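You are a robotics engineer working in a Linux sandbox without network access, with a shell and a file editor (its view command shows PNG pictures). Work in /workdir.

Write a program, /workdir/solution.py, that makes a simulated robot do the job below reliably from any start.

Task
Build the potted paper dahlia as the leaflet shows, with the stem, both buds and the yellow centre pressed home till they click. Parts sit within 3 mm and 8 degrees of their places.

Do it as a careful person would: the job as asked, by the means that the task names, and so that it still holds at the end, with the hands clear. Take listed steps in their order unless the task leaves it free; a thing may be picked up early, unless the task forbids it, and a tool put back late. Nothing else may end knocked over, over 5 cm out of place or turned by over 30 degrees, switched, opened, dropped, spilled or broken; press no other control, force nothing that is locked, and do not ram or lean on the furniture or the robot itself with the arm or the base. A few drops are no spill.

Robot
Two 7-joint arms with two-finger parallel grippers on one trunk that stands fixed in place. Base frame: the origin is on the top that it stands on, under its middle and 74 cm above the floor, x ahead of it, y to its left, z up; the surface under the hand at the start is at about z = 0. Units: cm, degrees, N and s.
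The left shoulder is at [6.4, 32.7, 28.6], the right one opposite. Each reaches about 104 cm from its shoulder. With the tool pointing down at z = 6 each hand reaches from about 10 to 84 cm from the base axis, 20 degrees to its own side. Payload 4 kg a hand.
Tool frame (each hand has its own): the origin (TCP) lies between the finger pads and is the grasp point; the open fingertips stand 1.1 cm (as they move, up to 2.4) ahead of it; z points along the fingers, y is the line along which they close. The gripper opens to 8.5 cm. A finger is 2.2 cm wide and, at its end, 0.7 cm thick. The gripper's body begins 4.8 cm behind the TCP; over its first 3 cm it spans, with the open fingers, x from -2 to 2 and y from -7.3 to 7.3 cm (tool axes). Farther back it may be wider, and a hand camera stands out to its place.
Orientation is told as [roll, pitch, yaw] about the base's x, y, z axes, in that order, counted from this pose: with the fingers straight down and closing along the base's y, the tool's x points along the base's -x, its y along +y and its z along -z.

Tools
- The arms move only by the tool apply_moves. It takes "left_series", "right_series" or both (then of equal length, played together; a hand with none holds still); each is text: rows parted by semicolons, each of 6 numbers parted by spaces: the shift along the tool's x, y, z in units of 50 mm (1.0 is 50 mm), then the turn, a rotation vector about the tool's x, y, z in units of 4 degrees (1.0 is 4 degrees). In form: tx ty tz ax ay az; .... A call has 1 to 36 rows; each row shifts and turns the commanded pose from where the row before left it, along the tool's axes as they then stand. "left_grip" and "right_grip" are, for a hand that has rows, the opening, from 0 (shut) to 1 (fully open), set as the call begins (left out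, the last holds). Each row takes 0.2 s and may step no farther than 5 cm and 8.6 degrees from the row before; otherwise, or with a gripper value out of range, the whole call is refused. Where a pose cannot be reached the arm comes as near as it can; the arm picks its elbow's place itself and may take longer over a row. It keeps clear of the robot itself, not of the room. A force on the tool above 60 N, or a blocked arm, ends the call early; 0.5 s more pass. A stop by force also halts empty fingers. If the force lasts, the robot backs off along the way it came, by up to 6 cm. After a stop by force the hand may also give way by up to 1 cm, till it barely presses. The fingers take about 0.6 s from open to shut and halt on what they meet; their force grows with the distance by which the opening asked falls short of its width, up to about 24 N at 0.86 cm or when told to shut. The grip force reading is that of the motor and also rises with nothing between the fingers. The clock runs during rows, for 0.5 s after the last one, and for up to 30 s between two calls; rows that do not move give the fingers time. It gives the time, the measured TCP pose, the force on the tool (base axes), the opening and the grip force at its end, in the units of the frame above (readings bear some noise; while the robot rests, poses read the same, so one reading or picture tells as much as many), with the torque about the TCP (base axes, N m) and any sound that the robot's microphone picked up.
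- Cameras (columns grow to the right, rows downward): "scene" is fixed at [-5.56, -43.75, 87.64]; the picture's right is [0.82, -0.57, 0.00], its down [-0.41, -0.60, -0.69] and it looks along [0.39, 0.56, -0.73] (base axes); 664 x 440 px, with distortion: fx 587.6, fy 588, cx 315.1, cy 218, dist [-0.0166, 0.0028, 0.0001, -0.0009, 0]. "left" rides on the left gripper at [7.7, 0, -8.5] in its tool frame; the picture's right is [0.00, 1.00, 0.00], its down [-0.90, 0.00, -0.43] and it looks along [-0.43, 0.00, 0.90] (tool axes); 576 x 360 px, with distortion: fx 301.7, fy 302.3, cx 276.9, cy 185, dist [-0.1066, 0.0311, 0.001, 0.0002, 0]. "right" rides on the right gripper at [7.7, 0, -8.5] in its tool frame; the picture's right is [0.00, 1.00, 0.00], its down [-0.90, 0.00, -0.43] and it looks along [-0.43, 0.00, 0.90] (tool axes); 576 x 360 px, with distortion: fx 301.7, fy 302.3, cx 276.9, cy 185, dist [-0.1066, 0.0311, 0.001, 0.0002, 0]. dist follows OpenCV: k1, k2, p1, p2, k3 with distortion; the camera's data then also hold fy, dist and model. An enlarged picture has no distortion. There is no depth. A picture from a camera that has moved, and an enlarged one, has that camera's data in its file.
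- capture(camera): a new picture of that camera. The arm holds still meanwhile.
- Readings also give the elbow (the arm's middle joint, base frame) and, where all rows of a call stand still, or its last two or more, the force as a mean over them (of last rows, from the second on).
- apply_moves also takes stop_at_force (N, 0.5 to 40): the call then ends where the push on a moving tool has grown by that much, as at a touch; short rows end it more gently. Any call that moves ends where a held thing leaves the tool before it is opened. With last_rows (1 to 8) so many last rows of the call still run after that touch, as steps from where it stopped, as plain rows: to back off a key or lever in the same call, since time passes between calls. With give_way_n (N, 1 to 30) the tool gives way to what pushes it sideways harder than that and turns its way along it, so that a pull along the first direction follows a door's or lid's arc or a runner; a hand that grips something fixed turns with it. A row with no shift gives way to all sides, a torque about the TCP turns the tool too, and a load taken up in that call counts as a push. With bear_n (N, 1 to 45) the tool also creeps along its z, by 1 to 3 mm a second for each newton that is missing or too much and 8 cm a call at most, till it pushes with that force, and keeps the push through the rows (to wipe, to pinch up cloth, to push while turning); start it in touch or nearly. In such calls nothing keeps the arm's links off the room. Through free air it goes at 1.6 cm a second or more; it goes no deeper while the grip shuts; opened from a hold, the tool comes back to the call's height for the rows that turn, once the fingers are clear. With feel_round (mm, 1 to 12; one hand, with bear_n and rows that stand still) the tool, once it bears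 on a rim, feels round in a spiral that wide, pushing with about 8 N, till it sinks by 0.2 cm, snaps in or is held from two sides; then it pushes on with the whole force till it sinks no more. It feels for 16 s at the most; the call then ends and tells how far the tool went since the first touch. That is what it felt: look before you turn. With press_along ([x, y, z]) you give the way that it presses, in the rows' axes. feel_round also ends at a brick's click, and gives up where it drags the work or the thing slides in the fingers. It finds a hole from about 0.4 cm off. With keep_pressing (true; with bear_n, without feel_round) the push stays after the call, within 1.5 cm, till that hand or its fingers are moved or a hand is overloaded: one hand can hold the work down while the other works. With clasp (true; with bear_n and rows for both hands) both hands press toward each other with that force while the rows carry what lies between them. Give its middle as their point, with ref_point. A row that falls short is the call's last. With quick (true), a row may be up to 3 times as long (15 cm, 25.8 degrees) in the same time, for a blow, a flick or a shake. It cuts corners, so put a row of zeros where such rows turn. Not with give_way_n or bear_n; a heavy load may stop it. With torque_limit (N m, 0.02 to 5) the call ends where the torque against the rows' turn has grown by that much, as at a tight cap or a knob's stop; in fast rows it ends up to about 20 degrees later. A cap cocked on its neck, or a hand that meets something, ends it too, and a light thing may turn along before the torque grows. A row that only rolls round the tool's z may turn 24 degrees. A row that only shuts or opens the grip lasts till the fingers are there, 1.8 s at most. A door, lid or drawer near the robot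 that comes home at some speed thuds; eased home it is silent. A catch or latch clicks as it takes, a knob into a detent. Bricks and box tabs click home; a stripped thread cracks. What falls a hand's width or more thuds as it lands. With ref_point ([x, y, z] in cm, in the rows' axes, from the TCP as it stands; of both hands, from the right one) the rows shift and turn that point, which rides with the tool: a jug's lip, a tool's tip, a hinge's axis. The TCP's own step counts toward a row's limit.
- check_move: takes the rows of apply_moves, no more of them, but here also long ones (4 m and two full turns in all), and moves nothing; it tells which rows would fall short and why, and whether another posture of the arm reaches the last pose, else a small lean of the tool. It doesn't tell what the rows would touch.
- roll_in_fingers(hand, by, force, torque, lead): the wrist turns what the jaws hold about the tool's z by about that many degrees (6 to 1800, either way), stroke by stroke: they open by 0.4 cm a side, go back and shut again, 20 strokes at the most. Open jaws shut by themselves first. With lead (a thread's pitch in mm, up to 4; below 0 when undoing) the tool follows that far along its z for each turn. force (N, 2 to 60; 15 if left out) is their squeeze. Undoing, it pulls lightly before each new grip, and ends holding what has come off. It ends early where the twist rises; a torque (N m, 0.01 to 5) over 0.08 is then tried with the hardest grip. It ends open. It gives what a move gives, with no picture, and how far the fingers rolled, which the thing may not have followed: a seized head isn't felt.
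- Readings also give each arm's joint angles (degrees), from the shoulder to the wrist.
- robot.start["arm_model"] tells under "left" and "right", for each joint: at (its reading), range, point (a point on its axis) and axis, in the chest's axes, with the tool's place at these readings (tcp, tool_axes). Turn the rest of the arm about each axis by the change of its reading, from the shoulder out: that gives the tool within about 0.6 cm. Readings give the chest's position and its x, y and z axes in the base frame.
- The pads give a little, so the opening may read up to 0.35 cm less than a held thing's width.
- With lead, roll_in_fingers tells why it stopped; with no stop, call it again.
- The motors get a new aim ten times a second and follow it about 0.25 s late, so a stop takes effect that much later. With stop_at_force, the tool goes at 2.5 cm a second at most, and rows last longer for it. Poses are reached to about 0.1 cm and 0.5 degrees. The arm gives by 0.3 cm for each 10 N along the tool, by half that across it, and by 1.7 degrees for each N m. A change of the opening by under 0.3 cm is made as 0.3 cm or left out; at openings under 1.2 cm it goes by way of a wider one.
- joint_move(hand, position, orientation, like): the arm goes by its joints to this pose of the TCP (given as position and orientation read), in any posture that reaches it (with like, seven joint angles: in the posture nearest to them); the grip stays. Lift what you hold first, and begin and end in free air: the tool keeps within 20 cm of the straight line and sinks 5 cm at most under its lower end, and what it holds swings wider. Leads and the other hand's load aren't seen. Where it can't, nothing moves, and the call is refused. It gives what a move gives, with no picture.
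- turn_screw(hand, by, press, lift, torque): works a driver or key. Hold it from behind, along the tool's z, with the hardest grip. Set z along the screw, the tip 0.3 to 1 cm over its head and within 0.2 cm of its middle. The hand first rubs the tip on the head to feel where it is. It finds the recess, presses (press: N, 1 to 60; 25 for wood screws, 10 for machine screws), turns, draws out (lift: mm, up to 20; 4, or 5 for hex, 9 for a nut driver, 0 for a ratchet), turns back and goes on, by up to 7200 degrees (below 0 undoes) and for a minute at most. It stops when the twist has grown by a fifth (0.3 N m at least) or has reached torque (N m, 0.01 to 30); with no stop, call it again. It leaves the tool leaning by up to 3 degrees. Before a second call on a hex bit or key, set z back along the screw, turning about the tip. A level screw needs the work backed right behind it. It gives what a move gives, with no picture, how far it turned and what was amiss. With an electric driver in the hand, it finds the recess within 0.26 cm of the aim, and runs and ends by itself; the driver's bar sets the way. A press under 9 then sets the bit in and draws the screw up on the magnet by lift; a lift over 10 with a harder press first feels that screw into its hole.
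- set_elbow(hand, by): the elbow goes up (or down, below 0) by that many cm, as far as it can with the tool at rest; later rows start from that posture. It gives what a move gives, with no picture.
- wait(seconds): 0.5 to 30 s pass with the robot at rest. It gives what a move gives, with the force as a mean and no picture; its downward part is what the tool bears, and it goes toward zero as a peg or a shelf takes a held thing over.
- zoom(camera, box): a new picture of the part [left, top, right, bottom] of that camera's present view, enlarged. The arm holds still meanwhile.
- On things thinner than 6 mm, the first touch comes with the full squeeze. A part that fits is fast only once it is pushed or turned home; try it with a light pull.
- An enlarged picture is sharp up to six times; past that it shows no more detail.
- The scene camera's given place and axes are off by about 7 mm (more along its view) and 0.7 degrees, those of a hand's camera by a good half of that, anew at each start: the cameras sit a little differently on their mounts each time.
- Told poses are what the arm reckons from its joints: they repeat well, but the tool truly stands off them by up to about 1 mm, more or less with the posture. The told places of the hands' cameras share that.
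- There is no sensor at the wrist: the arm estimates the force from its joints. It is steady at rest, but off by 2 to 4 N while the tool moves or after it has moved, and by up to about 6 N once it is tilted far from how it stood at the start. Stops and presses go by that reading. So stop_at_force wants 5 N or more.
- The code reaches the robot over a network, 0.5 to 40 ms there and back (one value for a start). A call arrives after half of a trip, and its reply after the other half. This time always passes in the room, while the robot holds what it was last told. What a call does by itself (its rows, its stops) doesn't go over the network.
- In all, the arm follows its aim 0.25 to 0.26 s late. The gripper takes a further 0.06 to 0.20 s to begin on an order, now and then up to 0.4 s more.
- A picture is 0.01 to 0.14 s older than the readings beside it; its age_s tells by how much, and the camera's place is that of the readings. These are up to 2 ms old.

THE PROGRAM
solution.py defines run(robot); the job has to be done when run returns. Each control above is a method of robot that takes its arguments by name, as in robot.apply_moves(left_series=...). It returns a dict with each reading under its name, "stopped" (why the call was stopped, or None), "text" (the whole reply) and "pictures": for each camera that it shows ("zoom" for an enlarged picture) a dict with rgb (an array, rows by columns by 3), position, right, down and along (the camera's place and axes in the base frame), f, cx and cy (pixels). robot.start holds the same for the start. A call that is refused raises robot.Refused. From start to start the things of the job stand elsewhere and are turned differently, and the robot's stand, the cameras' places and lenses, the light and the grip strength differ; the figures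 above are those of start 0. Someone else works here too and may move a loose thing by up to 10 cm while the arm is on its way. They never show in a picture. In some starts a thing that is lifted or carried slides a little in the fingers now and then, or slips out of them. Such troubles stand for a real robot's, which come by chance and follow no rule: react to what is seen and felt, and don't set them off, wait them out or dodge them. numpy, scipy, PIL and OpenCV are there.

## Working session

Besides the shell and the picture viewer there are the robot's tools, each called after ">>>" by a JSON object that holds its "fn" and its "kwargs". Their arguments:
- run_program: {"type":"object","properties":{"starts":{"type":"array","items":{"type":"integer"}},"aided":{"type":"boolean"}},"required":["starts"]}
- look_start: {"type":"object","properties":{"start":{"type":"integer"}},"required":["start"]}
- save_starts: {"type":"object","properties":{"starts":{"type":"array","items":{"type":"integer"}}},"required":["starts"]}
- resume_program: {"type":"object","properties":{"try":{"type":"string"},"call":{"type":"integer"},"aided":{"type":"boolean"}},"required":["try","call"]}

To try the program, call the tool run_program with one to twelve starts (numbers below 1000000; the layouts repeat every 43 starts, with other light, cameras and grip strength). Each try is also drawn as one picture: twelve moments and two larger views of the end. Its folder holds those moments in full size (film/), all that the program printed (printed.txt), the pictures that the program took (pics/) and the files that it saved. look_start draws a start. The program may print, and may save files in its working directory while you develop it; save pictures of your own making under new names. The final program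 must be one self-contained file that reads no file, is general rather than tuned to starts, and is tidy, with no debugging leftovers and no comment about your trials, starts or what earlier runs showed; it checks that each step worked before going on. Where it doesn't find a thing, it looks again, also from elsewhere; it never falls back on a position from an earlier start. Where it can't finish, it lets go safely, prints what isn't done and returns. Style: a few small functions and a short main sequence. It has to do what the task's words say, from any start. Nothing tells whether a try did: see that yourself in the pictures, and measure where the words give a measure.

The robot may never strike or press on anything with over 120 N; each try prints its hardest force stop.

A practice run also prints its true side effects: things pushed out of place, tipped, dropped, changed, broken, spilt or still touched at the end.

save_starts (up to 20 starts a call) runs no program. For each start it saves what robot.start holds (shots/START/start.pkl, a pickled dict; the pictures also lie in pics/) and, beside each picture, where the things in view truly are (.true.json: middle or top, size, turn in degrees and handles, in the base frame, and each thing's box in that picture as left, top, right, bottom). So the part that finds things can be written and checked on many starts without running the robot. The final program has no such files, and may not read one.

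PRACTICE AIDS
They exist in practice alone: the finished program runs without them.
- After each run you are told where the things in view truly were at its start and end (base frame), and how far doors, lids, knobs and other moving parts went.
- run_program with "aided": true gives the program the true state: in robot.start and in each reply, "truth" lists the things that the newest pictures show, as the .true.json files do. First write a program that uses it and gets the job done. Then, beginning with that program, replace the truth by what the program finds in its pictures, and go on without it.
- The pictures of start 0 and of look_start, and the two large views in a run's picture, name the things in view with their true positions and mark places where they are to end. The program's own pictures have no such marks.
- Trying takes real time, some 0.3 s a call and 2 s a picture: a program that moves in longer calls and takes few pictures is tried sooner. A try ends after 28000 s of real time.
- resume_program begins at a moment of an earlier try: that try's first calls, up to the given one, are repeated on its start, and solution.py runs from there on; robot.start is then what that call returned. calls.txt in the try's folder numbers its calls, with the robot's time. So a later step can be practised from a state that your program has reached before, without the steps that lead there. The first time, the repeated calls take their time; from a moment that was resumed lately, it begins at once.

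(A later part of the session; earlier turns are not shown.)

```bash
cd /workdir && cat src/a_model.py src/b_plan.py
```

```text
"""Builds the potted paper dahlia: stem, two buds, four rings and the centre, in the leaflet's order.

Lengths are in cm, angles in degrees, forces in N; places are in the robot's base frame.
"""
from collections import Counter, namedtuple
from dataclasses import dataclass
from typing import NamedTuple

import cv2
import numpy as np
from scipy.optimize import least_squares
from scipy.spatial.transform import Rotation

X, Y, UP = np.eye(3)


def unit(v):
    return v / np.linalg.norm(v, axis=-1, keepdims=True)


def turn(axis, degrees):
    """Rotation matrices about one axis."""
    angles = np.radians(np.asarray(degrees, float))
    return Rotation.from_rotvec(angles.reshape(-1, 1) * axis).as_matrix().reshape(angles.shape + (3, 3))


def swing(a, b):
    """The shortest rotation that takes direction a to direction b."""
    normal = np.cross(a, b)
    size = np.linalg.norm(normal)
    return turn(normal / max(size, 1e-9), np.degrees(np.arctan2(size, a @ b)))


def frame(first, hint):
    """Axes of which the first is given and the second is as near to the hint as can be."""
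    third = unit(np.cross(first, hint))
    return np.c_[first, np.cross(third, first), third]


# ---------------------------------------------------------------- the parts

class Trouble(Exception):
    """A step did not work out."""


class Pose(NamedTuple):
    """Of a round part: the middle of its lower end, and the way to its top."""
    foot: np.ndarray
    axis: np.ndarray

    def at(self, heights):
        return self.foot + np.multiply.outer(heights, self.axis)

    def lies(self):
        return abs(self.axis[2]) < 0.6


@dataclass(eq=False)
class Grip:
    """A way for the fingers to hold a part."""
    hold: float         # this point of its axis ...
    at: np.ndarray      # ... goes to this point of the tool: one for all of the axes, or one for each
    width: float
    opening: float
    axes: np.ndarray    # the directions that its axis may have in the tool, the best first
    frail: bool = False
    sink: float = 0     # so much deeper the fingertips feel for the paper round a short hub

    def poses(self):
        """The poses that the part may have in the tool."""
        return [Pose(foot, axis) for foot, axis in zip(self.at - self.hold * self.axes, self.axes)]

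    def release(self):
        return max(self.width + 0.6, 2.4)


@dataclass(eq=False)
class Kind:
    """A kind of part: its size, the height of its foot when home, and the grips to build it in or just to move it."""
    name: str
    length: float
    radius: float
    seat: float
    grips: tuple = ()
    spare_grips: tuple = ()


def leaning(*degrees):
    return turn(Y, degrees) @ -UP


def by_hub(end, depth):
    """The fingertips reach so deep over one end of a ring's hub; when they lean, their lower corners do."""
    leans = np.array([0, -16, 16, -24, -32, -40])  # leaning far the other way, the camera would not see over the petals
    tips = np.outer(np.sign(leans), 0.85 * X) + (0, 0, 2.37)
    return Grip(end, tips + depth * leaning(*leans), 1.8, 2.35, leaning(*leans) * (1 if end else -1), sink=0.5)


def by_head(*leans):
    """The pads take the head of a lying bud, the nearer to their lower corners the more they lean over the table."""
    at = np.outer(np.array(leans) - 79 * np.sign(leans), X / 100) + (0, 0, 1.55)
    return Grip(5.25, at, 2.45, 3.6, leaning(*leans), True)


ACROSS = leaning(-79, 79, -65, 65, -95, 95, -55, 55, -110, 110, -45, 45, -125, 125)
LENGTHWISE = np.array([(0, 0.9945, -0.105), (0, -0.9945, -0.105)])
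BY_STUB = by_hub(0, 0.25)  # for a ring that lies upside down
POT = Kind("pot", 7.5, 5.65, 0)
STEM = Kind("stem", 15.8, 0.9, 5.4, (Grip(12.3, (0, 0, 0), 0.6, 4.0, leaning(0, 8, -8, 16, -16)),
                                     Grip(6.0, (-0.4, 0, 1.85), 1.0, 3.0, leaning(50, 40, 60))),
            (Grip(6.0, (0, 0, 1.75), 1.0, 3.0, ACROSS),))
BUD = Kind("bud", 6.3, 1.25, 5.7, (by_head(-68, -76, -60, 50, 40, 32, 24, 60),),
           (Grip(5.25, (0, 0, 1.55), 2.45, 3.6, ACROSS, True), Grip(2.9, (0, 0, 1.85), 1.0, 2.2, ACROSS[:6]),
            Grip(3.15, (0.6, 0, 1.2), 6.15, 7.4, LENGTHWISE, True)))
LEAF = Kind("leaf ring", 1.3, 8.2, 14.5, (by_hub(1.3, 0.75),))
LARGE = Kind("large ring", 2.7, 7.4, 15.8, (by_hub(1.4, 0.62),))
MEDIUM = Kind("medium ring", 3.2, 5.3, 17.2, (by_hub(1.4, 0.5),))
SMALL = Kind("small ring", 3.2, 2.6, 18.6,
             (Grip(1.4, (0, 0, 1.9), 4.95, 6.2, leaning(0, -8, 8, -16, -24, -32, -40), True),))
CENTRE = Kind("centre", 2.8, 1.1, 20.0, (Grip(2.2, (-0.5, 0, 1.75), 2.2, 3.4, leaning(-70, -78, -62)),),
              (Grip(1.8, (0, 0, 1.75), 2.2, 3.4, ACROSS), Grip(1.4, (0.3, 0, 1.6), 2.8, 4.0, LENGTHWISE)))
ORDER = STEM, BUD, BUD, LEAF, LARGE, MEDIUM, SMALL, CENTRE
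RINGS = LEAF, LARGE, MEDIUM, SMALL
SOCKET_PITCH = 3.0
DOWEL_TOP = STEM.seat + STEM.length


# ---------------------------------------------------------------- choosing a hand and a posture

UPPER_ARM, FOREARM, WRIST = 42.08, 31.44, 30.95
JOINT_LOW = np.array([-175, -126, -175, 8, -175, 5, -175])
JOINT_HIGH = np.array([175, 126, 175, 145, 175, 117, 175])
SWIVELS = np.arange(-45.0, 46, 15)
CRUISE = 39.0  # height of the tool on long ways
PARK = np.array([22.0, 58.0, 40.0])
CAMERA = np.array([7.7, 0, -8.5]), turn(Y, -25.5) @ turn(UP, 90)  # its place and axes on the tool, as built
# Balls (x, y, z, radius) that cover the gripper's body, its camera and the wrist, in the tool's axes.
HAND_BALLS = np.array([[0, 0, -6.6, 2.2], [0, 4.6, -6, 2.2], [0, -4.6, -6, 2.2], [0, 0, -11, 4.2],
                       [7.2, 0, -10, 2.8], [5.3, 3, -14.5, 2.8], [5.3, -3, -14.5, 2.8], [-3.5, 0, -10, 2.7],
                       [0, 0, -16, 4.6], [0, 0, -21, 4.6], [0, 0, -26, 4.8], [0, 0, -31, 5.2]])
# Obstacles are posts, that is upright cylinders (x, y, radius, bottom, top). These are the mast and the pedestals.
ROBOT_POSTS = [(0, 0, 4.5, 0, 12), (-7, 0, 5, 0, 70), (6, 33, 4.8, 0, 35), (6, -33, 4.8, 0, 35)]
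TABLE_POST = (0, 0, 500, -50, 0)
Visit = namedtuple("Visit", "cost side path axes joints")  # the path runs from cruising height down to the pose
Grasp = namedtuple("Grasp", "cost grip held visit")        # held is the part's pose in the tool's axes


def by_cost(plan):
    return plan.cost


def shoulder(side):
    return np.array([6.0, 33.0 * side, 28.58])


def arm_postures(side, position, axes, swivel):
    """Joint angles for poses of the tool and a swivel of the elbow, and the elbow's place."""
    w = position - WRIST * axes[..., 2] - shoulder(side)
    bend = np.arccos(np.clip(((w ** 2).sum(-1) - UPPER_ARM ** 2 - FOREARM ** 2) / (2 * UPPER_ARM * FOREARM), -1, 1))
    roll = np.radians(swivel) * side + 0 * bend
    out, on = FOREARM * np.sin(bend), UPPER_ARM + FOREARM * np.cos(bend)
    reach = np.sqrt(np.maximum(w[..., 0] ** 2 + w[..., 1] ** 2 - (out * np.sin(roll)) ** 2, 0))
    pitch = np.degrees(np.arctan2(reach, w[..., 2]) - np.arctan2(out * np.cos(roll), on))
    yaw = np.degrees(np.arctan2(w[..., 1], w[..., 0]) - np.arctan2(out * np.sin(roll), reach))
    roll, bend = np.degrees(roll), np.where(reach > 10, np.degrees(bend), 0)
    upper = turn(UP, yaw) @ turn(Y, pitch)
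    m = np.swapaxes(upper @ turn(UP, roll) @ turn(Y, bend), -1, -2) @ axes @ np.diag([-1.0, -1.0, 1.0])
    wrist = np.degrees([side * np.arctan2(m[..., 1, 2], m[..., 0, 2]), np.arccos(np.clip(m[..., 2, 2], -1, 1)),
                        side * np.arctan2(m[..., 2, 1], -m[..., 2, 0])])
    return np.stack([-side * yaw, pitch, side * roll, bend, *wrist], -1), shoulder(side) + UPPER_ARM * upper[..., 2]


def tool_at(side, joints):
    """The pose of the tool at these joint angles."""
    yaw, pitch, roll, bend, *wrist = joints * (-side, 1, side, 1, side, 1, side)
    upper = turn(UP, yaw) @ turn(Y, pitch)
    fore = upper @ turn(UP, roll) @ turn(Y, bend)
    axes = fore @ turn(UP, wrist[0]) @ turn(Y, wrist[1]) @ turn(UP, wrist[2] + 180)
    return shoulder(side) + UPPER_ARM * upper[:, 2] + FOREARM * fore[:, 2] + WRIST * axes[:, 2], axes


def fingertip(gap):
    """How far the fingertips stand ahead of the tool's origin."""
    return np.sqrt(5.715 ** 2 - (gap / 2 - 0.5) ** 2) - 3.33


def finger_balls(gap):
    """Balls that cover both fingers at this opening, and the space between them."""
    one = np.array([[0.7, 0.35, -0.4, 0.4], [-0.7, 0.35, -0.4, 0.4], [0, 0.6, -2.0, 0.9], [0, 1.2, -3.7, 1.3],
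                    [0, 2.0, -5.5, 1.8]]) + [0, gap / 2, fingertip(gap), 0]
    return np.r_[one, one * [1, -1, 1, 1], one[2:4] * [1, 0, 1, 1]]


def load_balls(kind, held):
    """Balls that cover a held part and the camera's line of sight to its foot."""
    if kind in RINGS:
        rim = turn(held.axis, np.arange(0, 360, 30)) @ unit(np.cross(held.axis, X))
        return np.c_[held.at(1) + rim * (kind.radius - 1), np.full(12, 0.7)]
    centres = np.r_[held.at(np.linspace(0.5, kind.length - 1, 4)), np.linspace(held.foot, CAMERA[0], 9)[1:-2]]
    return np.c_[centres, np.full(10, 0.7)]


def clearance(centres, radii, posts):
    """The free room round each ball."""
    x, y, radius, bottom, top = np.array(posts, np.float32).T
    centres = centres.astype(np.float32)[..., None]
    across = np.hypot(centres[..., 0, :] - x, centres[..., 1, :] - y) - radius
    along = np.maximum(bottom - centres[..., 2, :], centres[..., 2, :] - top)
    outside = np.hypot(np.maximum(across, 0), np.maximum(along, 0))
    return (outside + np.minimum(np.maximum(across, along), 0)).min(-1) - radii


def ways_down(side, position, axes, way, height):
    """Paths from cruising height down to poses of the tool: along `way`, but kept within easy reach higher up."""
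    low = position[:, 2:]
    rises = np.linspace(np.maximum(height - low, 11), 10 + 0 * low, 4)
    upper = position + way / way[..., 2:] * rises
    wrist = upper - WRIST * axes[..., 2] - shoulder(side)
    reach, rise = np.linalg.norm(wrist[..., :2], axis=-1, keepdims=True), np.minimum(wrist[..., 2:], 55)
    farthest = np.sqrt(69.0 ** 2 - rise ** 2) - np.maximum(rise - 38, 0)
    easy = np.clip(reach, np.linspace(27, 0, 4)[:, None, None], farthest)
    upper[:3] += (wrist * [1, 1, 0] * (easy / reach - 1))[:3]
    return np.stack([*upper, position + 4 * way, position], 1)


def best_visit(side, paths, axes, gap, posts, load):
    """The path that keeps the joints farthest from their limits and the hand farthest from the obstacles."""
    joints, elbow = arm_postures(side, paths[:, None], axes[:, None, None], SWIVELS[:, None])
    margin = np.minimum(joints - JOINT_LOW, JOINT_HIGH - joints).min((-1, -2))
    twist = np.abs(np.diff(joints, axis=-2)).max((-1, -2))

    def placed(balls, places=paths):
        return places[:, :, None] + np.einsum("nij,kj->nki", axes, balls[:, :3])[:, None], balls[:, 3]

    robot = ROBOT_POSTS + [(6, -33 * side, 6.5, 28, 75), (PARK[0], -PARK[1] * side, 11, 35, 80)]  # with the other arm
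    posts = [TABLE_POST] + robot + posts
    centres, radii = placed(HAND_BALLS)
    upper_arm = shoulder(side) + (elbow - shoulder(side))[..., None, :] * np.linspace(0.15, 0.75, 4)[:, None]
    wrist = centres[:, None, :, -1]
    room = np.linalg.norm(centres[:, None, :, 3:, None] - upper_arm[..., None, :, :], axis=-1) - radii[3:, None] - 5
    room = np.minimum(room.min((-1, -2, -3)), clearance(centres, radii, posts).min((-1, -2))[:, None])
    room = np.minimum(room, clearance(np.linspace(elbow, wrist, 4)[:-1], 5, robot).min((0, -1)))
    swept = np.concatenate([*np.linspace(paths[:, :-2], paths[:, 1:-1], 3, endpoint=False), paths[:, -2:]], 1)
    tight = np.minimum(clearance(*placed(finger_balls(gap), swept), posts).min((-1, -2)),
                       clearance(*placed(load, swept[:, :-1]), posts).min((-1, -2)) / 2)
    cost = (np.maximum(22 - margin, 0) ** 2 / 60 + np.abs(SWIVELS) / 30 + np.maximum(twist - 30, 0) / 5
            + np.maximum(3 - room, 0) ** 2 + 20 * np.maximum(0.3 - tight, 0)[:, None]
            + np.maximum(-wrist[..., 0].min(-1) - 3, 0) ** 2 / 12)
    cost[(margin < 3) | (room < 0.3) | (tight < -0.1)[:, None]] = np.inf
    i, j = np.unravel_index(cost.argmin(), cost.shape)
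    return Visit(cost[i, j], side, paths[i], axes[i], joints[i, j, 0])


def plan_visit(side, kind, gap, held, pose, posts):
    """The best way, of all round the part's axis, for one hand to have a part, held so, at a pose."""
    if pose.lies():
        axes = turn(pose.axis, [0, -10, 10] * 2) @ frame(pose.axis, -UP) @ frame(held.axis, UP - X / 99).T
        ways = np.r_[unit(0.2 * UP - axes[:3, :, 2]), [UP] * 3]
    else:
        axes = turn(pose.axis, np.arange(0, 360, 15)) @ frame(pose.axis, X) @ frame(held.axis, Y).T
        ways = np.tile(pose.axis * np.sign(pose.axis[2]), (len(axes), 1))
        if kind in RINGS and pose.foot[2] < 6 and held.axis[0]:  # aslant, a ring comes out from under the flower
            axes, ways = np.r_[axes, axes], np.r_[ways, -axes[:, :, 2]]
    paths = ways_down(side, pose.foot - axes @ held.foot, axes, ways, CRUISE + 6 * (kind is STEM))
    return best_visit(side, paths, axes, gap, posts, load_balls(kind, held))


def plan_grasps(kind, grips, pose, posts):
    """Every way to take a part with one of these grips."""
    for side in (1, -1):
        for grip in grips:
            for rank, held in enumerate(grip.poses(), 4 * grips.index(grip)):
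                visit = plan_visit(side, kind, grip.opening, held, pose, posts)
                if np.isfinite(visit.cost):
                    yield Grasp(visit.cost + 1.2 * rank, grip, held, visit)


def plan_transfer(kind, grasps, goals, posts):
    """The best of these grasps for bringing the part to one of the goals with the same hand, at the whole cost."""
    best = Grasp(np.inf, None, None, None)
    for grasp in sorted(grasps, key=by_cost):
        if grasp.cost < best.cost:
            side, gap = grasp.visit.side, grasp.grip.release()
            visits = [plan_visit(side, kind, gap, grasp.held, goal, posts) for goal in goals]
            best = min(best, grasp._replace(cost=grasp.cost + min(visits, key=by_cost).cost), key=by_cost)
    return best


def part_posts(kind, pose):
    if pose.lies():
        return [(x, y, kind.radius, 0, z + kind.radius) for x, y, z in pose.at(np.arange(0.8, kind.length, 1.3))]
    return [(*pose.foot[:2], kind.radius, *sorted(pose.at([0, kind.length])[:, 2]))]


def block_posts(centre, along):
    return [(*(centre + s * along + t * np.cross(UP, along))[:2], 1.1, 0, 2.8)
            for s in np.linspace(-8.2, 8.2, 14) for t in (-1.15, 1.15)]


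def leaflet_posts(middle, back):
    """The leaflet stands on an edge with this middle and leans back."""
    return [(*(middle + s * np.cross(UP, back) + depth * back)[:2], 1.8, 0, min(2 * depth - 1, 26.5))
            for depth in (1.8, 4, 6.5, 9, 11.5, 14) for s in np.linspace(-19.8, 19.8, 15)]
```

```bash
cd /workdir && cat src/d_edges.py src/e_find.py
```

```text
# ---------------------------------------------------------------- fitting shapes to the edges in pictures

RANDOM = np.random.default_rng(0)
OPPONENT = np.array([[0.33, 0.34, 0.33], [1.2, -1.2, 0], [0.4, 0.4, -0.8]], np.float32)  # brightness, red, yellow
TINTS = np.array([[1, -1, 0], [0, 1, -1], [0.33, 0.34, 0.33]], np.float32)  # red, yellow, brightness
Colour = namedtuple("Colour", "red yellow spread darkest", defaults=[-9])  # in logarithms, counted from the wood's


class View:
    """An enlarged picture, so one without distortion, with its camera's place and the tint of the wood in it."""

    def __init__(self, picture, eye, axes, wood):
        self.eye, self.axes, self.wood = eye, axes, wood
        self.focus, self.middle = picture["f"], np.array([picture["cx"], picture["cy"]])
        self.rgb = picture["rgb"].astype(np.float32)
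        self.colours = np.log(self.rgb + 20) @ OPPONENT.T
        self.tints = np.log(cv2.GaussianBlur(self.rgb, None, 0.7) + 8) @ TINTS.T
        self.slopes = {}

    def mask(self, colour):
        red, yellow, light = np.moveaxis(self.tints - self.wood, -1, 0)
        like = (np.hypot(red - colour.red, yellow - colour.yellow) < colour.spread) & (light > colour.darkest)
        return like.astype(np.float32)

    def pixels(self, points):
        ahead = (points - self.eye) @ self.axes
        return self.middle + self.focus * ahead[..., :2] / np.maximum(ahead[..., 2:], 0.1)

    def shows(self, pixels):
        """Whether pixels lie in the picture and clear of the open fingers."""
        across, down = np.moveaxis(pixels - self.middle, -1, 0) / self.focus
        return ((pixels > 1) & (pixels + 2 < self.rgb.shape[1::-1])).all(-1) & ((down < 0.16) | (abs(across) < 0.36))

    def sample(self, image, pixels):
        flat = np.resize(pixels.astype(np.float32), (pixels.size // 2048 + 1, 1024, 2))
        values = cv2.remap(image, flat, None, cv2.INTER_LINEAR).reshape((-1,) + image.shape[2:])
        return values[:pixels.size // 2].reshape(pixels.shape[:-1] + image.shape[2:])

    def edginess(self, points, tangents, blur):
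        """From 0 to 1: how clear an edge runs through each point along its tangent."""
        if blur not in self.slopes:
            smooth = cv2.GaussianBlur(self.colours, None, blur) * (2.5 * blur / 8)
            du, dv = cv2.Sobel(smooth, -1, 1, 0), cv2.Sobel(smooth, -1, 0, 1)
            peak = cv2.dilate(np.sqrt((du * du + dv * dv).sum(2)), np.ones((5, 5)))
            self.slopes[blur] = np.dstack([(du * du).sum(2), (du * dv).sum(2), (dv * dv).sum(2), peak])
        pixels = self.pixels(points)
        u, v = np.moveaxis(unit(self.pixels(points + 0.01 * tangents) - pixels + 1e-9), -1, 0)
        uu, uv, vv, peak = np.moveaxis(self.sample(self.slopes[blur], pixels), -1, 0)
        across = np.maximum(uu * v * v - 2 * uv * u * v + vv * u * u, 0)
        step = np.maximum(np.sqrt(across) - 0.7 * np.sqrt(np.maximum(uu + vv - across, 0)), 0)
        return step / (peak + 0.2)


def freedoms(shifts=(), turns=()):
    """The shifts and turns (vectors, each of a likely size) by which a shape may be off, as rows of six."""
    return np.array([np.r_[v, 0, 0, 0] for v in shifts] + [np.r_[0, 0, 0, v] for v in turns])


def fit(view, edges, pivot, free, rounds=18, count=400):
    """Moves a shape till it lies on the edges in a view; `edges(eye)` gives its visible points and their tangents.

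    Draws trial motions round the best so far, ever closer. Returns the turn about the pivot, the shift and how well
    the edges match, from 0 to 1.
    """
    mean, spread = np.zeros(len(free)), np.eye(len(free))
    for i in range(rounds):
        trials = np.r_[[mean], RANDOM.multivariate_normal(mean, spread, count * (1 + 3 * (i == 0)))]
        motions = trials @ free
        shifts, turns = motions[:, None, :3], Rotation.from_rotvec(motions[:, 3:], degrees=True).as_matrix()
        points, tangents = edges(pivot + (view.eye - pivot - shifts[0, 0]) @ turns[0])
        points, tangents = pivot + shifts + (points - pivot) @ turns.swapaxes(1, 2), tangents @ turns.swapaxes(1, 2)
        scatter = np.median(view.pixels(points[:40]).std(0).max(-1)) if points.size else 1
        blur = min((1.2, 2, 3, 4.5), key=lambda b: abs(b - scatter / 3))
        match = view.edginess(points, tangents, blur).sum(1) / max(points.shape[1], 30)
        best = trials[np.argsort(0.004 * (trials ** 2).sum(1) - match)[:count // 16]]
        spread = 0.75 * np.atleast_2d(np.cov(best.T)) + 0.25 * spread
        mean = best.mean(0)
    return turns[0], shifts[0, 0], match[0]


def straight_edges(lines, count=12):
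    """Points and tangents along lines given by their ends."""
    starts, ends = np.moveaxis(np.array(lines, float), 1, 0)
    points = np.linspace(starts, ends, count)
    return points.reshape(-1, 3), np.broadcast_to(unit(ends - starts), points.shape).reshape(-1, 3)


# A round shape: its profile as (height, radius), the stretches of height whose flanks are smooth, and its sharp rims.
Shape = namedtuple("Shape", "profile flanks rims")


def hub(top):
    return Shape([(0, 0.9), (top - 0.11, 0.9)], [], [(0.25, 0.9), (top, 0.85), (top, 0.425), (top - 0.1, 0.325)])


def dowel(seat):
    """What stands out of the stack of hubs, with the heights counted from the table."""
    return Shape([(0, 0.85), (seat - 0.01, 0.85), (seat, 0.3), (DOWEL_TOP - 0.2, 0.3), (DOWEL_TOP, 0.15)],
                 [(seat, DOWEL_TOP)], [(seat, 0.85), (DOWEL_TOP - 0.2, 0.3), (DOWEL_TOP, 0.15)])


def socket(bore):
    return Shape([(0, 0), (1, 0)], [], [(POT.length, bore + 0.32), (POT.length - 0.1, bore)])


FACE = Shape([(0.11, 0.9), (1.4, 0.9)], [], [(0, 0.9), (0, 0.425), (0.1, 0.325)])  # either end of a hub
SOCKETS = {STEM: socket(0.41), BUD: socket(0.315)}
SHAPES = {
    STEM: Shape([(0, 0.2), (0.25, 0.39), (2.09, 0.39), (2.1, 0.68), (2.5, 0.68), (2.9, 0.48), (8.2, 0.48), (8.9, 0.9),
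                 (9.09, 0.9), (9.1, 0.3), (15.8, 0.3)], [(0, 2), (2.9, 8.2)],
                [(0, 0.2), (0.25, 0.39), (2.1, 0.68), (9.09, 0.9), (9.1, 0.3)]),
    BUD: Shape([(0, 0.12), (0.25, 0.3), (1.79, 0.3), (1.8, 0.55), (2, 0.55), (2.4, 0.35), (3.45, 0.35), (4.15, 0.7),
                (4.6, 0.95), (5.6, 1.2), (6.3, 0.5)], [(0, 1.8), (1.8, 4.15)],
               [(0, 0.12), (0.25, 0.3), (1.8, 0.55), (4.15, 0.7)]),
    CENTRE: Shape([(0, 0.9), (1.4, 0.9), (2.2, 1.1), (2.55, 0.7), (2.8, 0.1)], [(0, 1.4), (1.4, 2.8)],
                  [(0, 0.9), (2.2, 1.1)]),
    LEAF: hub(1.3), LARGE: hub(1.4), MEDIUM: hub(1.4), SMALL: hub(1.4)}


def round_edges(shape, pose, eye):
    """Points and tangents of the edges that a round shape shows to an eye."""
    heights, radii = np.array(shape.profile).T
    away = pose.foot - eye
    depth = away @ pose.axis
    back = unit(away - depth * pose.axis)
    frame = np.array([back, np.cross(pose.axis, back), pose.axis])
    points, tangents = [np.zeros((0, 3))], [np.zeros((0, 3))]
    for low, high in shape.flanks:
        s = np.linspace(low + 0.03, high - 0.03, int(4 + 9 * (high - low) ** 0.6))
        r = np.interp(s, heights, radii)
        slope = (np.interp(s + 0.02, heights, radii) - r) / 0.02
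        cos = (slope * (depth + s) - r) / (away @ back)
        for sin in np.sqrt(np.maximum(1 - cos ** 2, 0)) * [[1], [-1]]:
            points.append(np.c_[r * cos, r * sin, s][abs(cos) < 1])
            tangents.append(np.c_[slope * cos, slope * sin, 1 + 0 * s][abs(cos) < 1])
    for s, r in shape.rims:
        a = np.linspace(0, 2 * np.pi, int(20 + 30 * r ** 0.5), endpoint=False)
        points.append(np.c_[r * np.cos(a), r * np.sin(a), s + 0 * a])
        tangents.append(np.c_[-np.sin(a), np.cos(a), 0 * a])
    points, tangents = np.concatenate(points), np.concatenate(tangents)
    sight = points + np.geomspace(0.12, 14, 30)[:, None, None] * unit(-frame @ away - points)
    hidden = np.hypot(sight[..., 0], sight[..., 1]) < np.interp(sight[..., 2], heights, radii, 0, 0) - 0.015
    return pose.foot + points[~hidden.any(0)] @ frame, tangents[~hidden.any(0)] @ frame


def fit_round(view, shape, pose, pivot, free):
    """The pose of a round shape that matches the view best, and how well."""
    turned, shift, match = fit(view, lambda eye: round_edges(shape, pose, eye), pivot, free)
    return Pose(pivot + shift + turned @ (pose.foot - pivot), turned @ pose.axis), match


def fit_face(view, guess, slack, tilt):
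    """The pose of the end face of a hub, with its axis leading into the hub, and how well it matches the view."""
    free = freedoms([slack * X, slack * Y, 3 * slack * unit(guess.foot - view.eye)], np.diag([tilt, tilt, 2 * tilt]))
    return fit_round(view, FACE, guess, guess.foot, free)


def other_end(kind, pose):
    """From the pose of a ring to that of its hub's top face, or back."""
    return Pose(pose.at(kind.grips[0].hold), -pose.axis)


def level_circles(middles, radius, count=24):
    spokes = turn(UP, np.linspace(0, 360, count, endpoint=False)) @ X
    return np.concatenate([m + radius * spokes for m in middles]), np.tile(np.cross(UP, spokes), (len(middles), 1))


def fit_level(view, parts, pivot, slack, yaws):
    """Fits level edges, given round a pivot, from each of the yaws; gives the pivot, the turn and the match."""
    fits = []
    for first in turn(UP, yaws):
        points, tangents = (np.concatenate(part) @ first.T for part in zip(*parts))
        free = freedoms([slack * X, slack * Y], [min(30 * slack, 12) * UP])
        turned, shift, match = fit(view, lambda eye: (pivot + points, tangents), pivot, free)
        fits.append((pivot + shift, turned @ first, match))
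    return max(fits, key=lambda found: found[2])


def fit_pot(view, middle, slack, yaws):
    """The pot's middle on the table, the direction of its row of sockets, and how well they match the view."""
    sides = np.outer([-1, 1], SOCKET_PITCH * X)
    parts = (level_circles(sides, 0.32), level_circles(sides, 0.63),
             level_circles([0 * X], 0.73), level_circles([0 * X], 5.15, 40))
    top, turned, match = fit_level(view, parts, middle + POT.length * UP, slack, yaws)
    return top * (1, 1, 0), turned @ X, match


def fit_block(view, middle):
    """The direction of the drilled block, from the outline of its top and its spare holes."""
    corners = np.array([(9.2, 2.2, 0), (-9.2, 2.2, 0), (-9.2, -2.2, 0), (9.2, -2.2, 0)])
    parts = straight_edges(np.stack([corners, np.roll(corners, 1, 0)], 1)), level_circles([7 * X, -7 * X], 0.36, 12)
    return fit_level(view, parts, middle * (1, 1, 0) + 2.8 * UP, 0.3, np.arange(0, 180, 20))[1] @ X


def fit_camera(view):
    """The true place and axes of a hand's camera, from its view of the open finger pads; all in the tool's axes."""
    pad = np.array([[(-1.1, 0.03, -0.6), (-1.1, 0.03, -3.5)], [(1.1, 0.175, -0.6), (1.1, 0.175, -3.5)],
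                    [(1.1, 0.69, -0.6), (1.1, 0.69, -3.5)], [(1.1, 0.2, -3.75), (1.1, 0.65, -3.75)],
                    [(-0.5, 0, -0.02), (0.5, 0, -0.02)], [(1, 0.15, -0.14), (1, 0.65, -0.14)],
                    [(-0.9, 0, -3.75), (0.9, 0, -3.75)]]) + (0, 4.26, 1.1)
    edges = straight_edges(np.r_[pad, pad * (1, -1, 1)])
    free = freedoms(np.diag([0.3, 0.3, 0.55]), 0.4 * np.eye(3))
    turned, shift, _ = max((fit(view, lambda eye: edges, np.zeros(3), free, 24) for _ in range(4)), key=lambda f: f[2])
    return turned.T @ (view.eye - shift), turned.T @ view.axes


# ---------------------------------------------------------------- finding things by their colours

WOOD, PAPER, CLAY = Colour(0, 0, 0.24), Colour(-0.19, -0.32, 0.15, -0.3), Colour(0.22, -0.04, 0.14)
RED, ORANGE, PINK = Colour(1.15, -0.6, 0.5), Colour(0.6, 0.55, 0.4), Colour(0.32, -0.39, 0.24)
YELLOW, GREEN = Colour(0.03, 1.2, 0.55), Colour(-0.58, 0.35, 0.45)
LEAFY, MOSS = Colour(-0.7, 0.58, 0.22), Colour(-0.34, 0.13, 0.14)

# A mark is a colour, the stretch of a part's axis and the level radii round that where it shows, and its least share.
MARKS = {
    POT: [(MOSS, (7.4, 7.4), (2, 4.9), 1), (CLAY, (7.5, 7.5), (5.4, 5.4), 0.8), (WOOD, (3, 3), (8, 9), 0.5)],
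    LEAF: [(LEAFY, (0.7, 0.7), (1.5, 5), 1), (MOSS, (1.3, 1.3), (0.5, 0.7), 0.3), (WOOD, (0, 0), (8.5, 9), 0.5)],
    LARGE: [(RED, (1.2, 1.2), (1.5, 6), 1), (GREEN, (1.4, 1.4), (0.4, 0.7), 0.6), (WOOD, (1, 1), (8, 9), 0.5)],
    MEDIUM: [(ORANGE, (1.4, 1.4), (1.5, 4.5), 1), (GREEN, (1.4, 1.4), (0.4, 0.7), 0.6), (WOOD, (1, 1), (6, 7), 0.5)],
    SMALL: [(PINK, (1.5, 2.4), (1.4, 2.2), 1), (WOOD, (1.6, 1.6), (3.2, 3.6), 0.7)],
    BUD: [(ORANGE, (5.3, 5.3), (0.2, 0.8), 1), (WOOD, (0, 4), (2, 2.5), 0.6), (GREEN, (2.2, 4), (0, 0.1), 1)],
    CENTRE: [(YELLOW, (1.4, 1.4), (0.3, 0.9), 1), (WOOD, (1.4, 1.4), (2.1, 2.5), 0.7)],
    STEM: [(GREEN, (2.4, 9), (0, 0.2), 1), (WOOD, (12.5, 15.5), (0, 0), 0.8), (WOOD, (-3, 0), (0, 0), 0.4),
           (WOOD, (2, 9), (1.7, 1.7), 0.8), (WOOD, (4, 7), (3, 4), 0.8)]}
# How parts rest on the table, if not upright on it: the height of the foot and the tilt of the axis.
RESTS = {STEM: [(0.7, 0), (0.6, 88)], BUD: [(0.2, 79)], CENTRE: [(0.9, 84), (0, 0)]}
TABLE = np.stack(np.meshgrid(np.arange(-24, 76, 0.4), np.arange(-72, 72, 0.4), 0), -1).reshape(-1, 3)
SPIRAL = turn(UP, 137.5 * np.arange(24)) @ X


def placements(views, marks, places, yaws):
    """The scores, places and yaws at which the colours in the views agree with marks (colour, points, least share)."""
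    places, yaws = np.repeat(places, len(yaws), 0), np.tile(yaws, len(places))
    scores = np.ones(len(places))
    for colour, points, least in marks:
        points = places[:, None] + points @ turn(UP, yaws).swapaxes(1, 2)
        hits = seen = 0
        for view in views:
            pixels = view.pixels(points)
            shown = view.shows(pixels)
            hits, seen = hits + (view.sample(view.mask(colour), pixels) * shown).mean(1), seen + shown.mean(1)
        share = hits / np.maximum(seen, 0.6)
        scores = scores * np.minimum(share / least, 1 + share / 20)
        scores, places, yaws = (values[scores > 0.4] for values in (scores, places, yaws))
    return scores, places, yaws


def marks_round(kind, axis):
    """A part's marks as points round its foot."""
    return [(colour, np.outer(np.linspace(*along, 24), axis) + np.linspace(*radii, 24)[:, None] * SPIRAL, least)
            for colour, along, radii, least in MARKS[kind]]


def sightings(view, kind, fallen):
    """The rough pose of each thing in a view that has the colours of this kind of part, the likeliest first.

    A ring that may have fallen need not have bare wood round it.
    """
    found = []
    for height, tilt in RESTS.get(kind, [(0, 0)]):
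        axis = turn(Y, tilt) @ UP
        key = np.mean(MARKS[kind][0][1]) * axis
        marks = [(colour, points - key, least) for colour, points, least in marks_round(kind, axis)]
        marks = marks[:-1] if fallen else marks
        core = marks[0][1][::8] * (0 if kind is STEM and tilt else 1)
        places = placements([view], [(marks[0][0], core, 1)], TABLE + (height + key[2]) * UP, [0])[1]
        places = placements([view], marks[:2], places, [0])[1] if kind is BUD else places
        scores, places, yaws = placements([view], marks, places, np.arange(0, 360, 10 if tilt else 360))
        while scores.any():
            best = scores.argmax()
            near = np.linalg.norm(places - places[best], axis=1) < 2.5
            middle, turned = places[near & (scores > 0.9 * scores[best])].mean(0), turn(UP, yaws[best])
            found.append((scores[best], Pose(middle - turned @ key, turned @ axis)))
            scores[near] = 0
    return [pose for score, pose in sorted(found, key=lambda sighting: -sighting[0])]


def fit_tipped_cup(view, middle):
    """The pose of the small ring on its side that is outlined like the pink patch in a view, and how well."""
    spokes = turn(UP, np.arange(0, 360, 15)) @ X
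    cup = np.concatenate([h * UP + r * spokes for h, r in ((0.35, 1.2), (1.75, 2.32), (2.85, 2.5), (3, 2.4))])
    patch = np.argwhere(cv2.morphologyEx(view.mask(PINK), cv2.MORPH_OPEN, np.ones((5, 5))))[:, ::-1]
    extents, scale = (patch @ spokes.T[:2]).max(0, initial=-1e3), (middle - view.eye) @ view.axes[:, 2] / view.focus

    def misfit(guess):
        points = (*guess[:2], 0.66) + cup @ (turn(UP, guess[2]) @ turn(Y, 47.5)).T
        return ((view.pixels(points) @ spokes.T[:2]).max(0) - extents) * scale

    best = min((least_squares(misfit, (*middle[:2], yaw)) for yaw in range(0, 360, 45)), key=lambda found: found.cost)
    return Pose(np.r_[best.x[:2], 0.66], turn(UP, best.x[2]) @ turn(Y, 47.5) @ UP), 0.55 - 3 * best.fun.std()


def fit_fallen_ring(view, kind, spot):
    """The pose of a ring that shows towards a spot but may lie at any height, askew or upside down; and the match.

    The hub stands far out of the petals' upper side only. The match is 0 where the view leaves that in doubt.
    """
    sight = unit(spot - view.eye)
    guesses = view.eye + np.outer(np.arange(2, 24, 3) - view.eye[2], sight / sight[2])
    face, match = max((fit_face(view, Pose(guess, -UP), 0.45, 15) for guess in guesses), key=lambda found: found[1])
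    slant, (_, near, side) = np.degrees(np.arccos(face.axis @ sight)), frame(face.axis, -sight).T
    probes = face.foot + np.array([0.87 * near + 0.8 * face.axis, 0.65 * side, 1.3 * side])
    flank, *known = view.sample(view.tints[..., :2].copy(), view.pixels(probes))
    from_hub, from_petal = np.linalg.norm(known - flank, axis=1)
    seen = match > 0.42 and placements([view], marks_round(kind, UP)[:-1], face.at([1.4]), [0])[0].any()
    if seen and 15 < slant < 60 and from_hub < 2 * from_petal:
        return other_end(kind, face), match
    if seen and 15 < slant < min(10 * kind.radius, 60) and from_hub > 6 * from_petal:
        return face, match
    return fit_tipped_cup(view, spot) if kind is SMALL and not (seen and face.axis[2] < -0.9) else (face, 0)


def find_leaflet(views):
    """The leaflet as posts, if it stands ahead of the robot; it is known by where its white sheet meets the wood."""
    edge, face = np.outer(np.linspace(-20.5, 20.5, 24), Y), np.array([0.45, 0, 0.89])
    ends = np.outer(np.tile([-1, 1], 6), Y)
    ahead = TABLE[TABLE[:, 0] > 20]
    rim = placements(views, [(PAPER, 0 * SPIRAL[:1], 1), (WOOD, 1.5 * SPIRAL[:12], 0.6)], ahead, [0])[1]
    marks = [(WOOD, edge - 0.8 * X, 0.9), (PAPER, edge + 0.7 * face, 0.9), (PAPER, edge + 9 * face, 0.5),
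             (WOOD, 22.5 * ends + 1.5 * X, 0.8), (PAPER, 20.2 * ends + np.outer(np.linspace(1, 6, 12), face), 0.8)]
    scores, places, yaws = placements(views, marks, rim, np.arange(-50, 51, 2))
    best = scores >= 0.97 * scores.max(initial=0)
    return leaflet_posts(places[best].mean(0), turn(UP, yaws[best].mean()) @ X) if scores.any() else []
```

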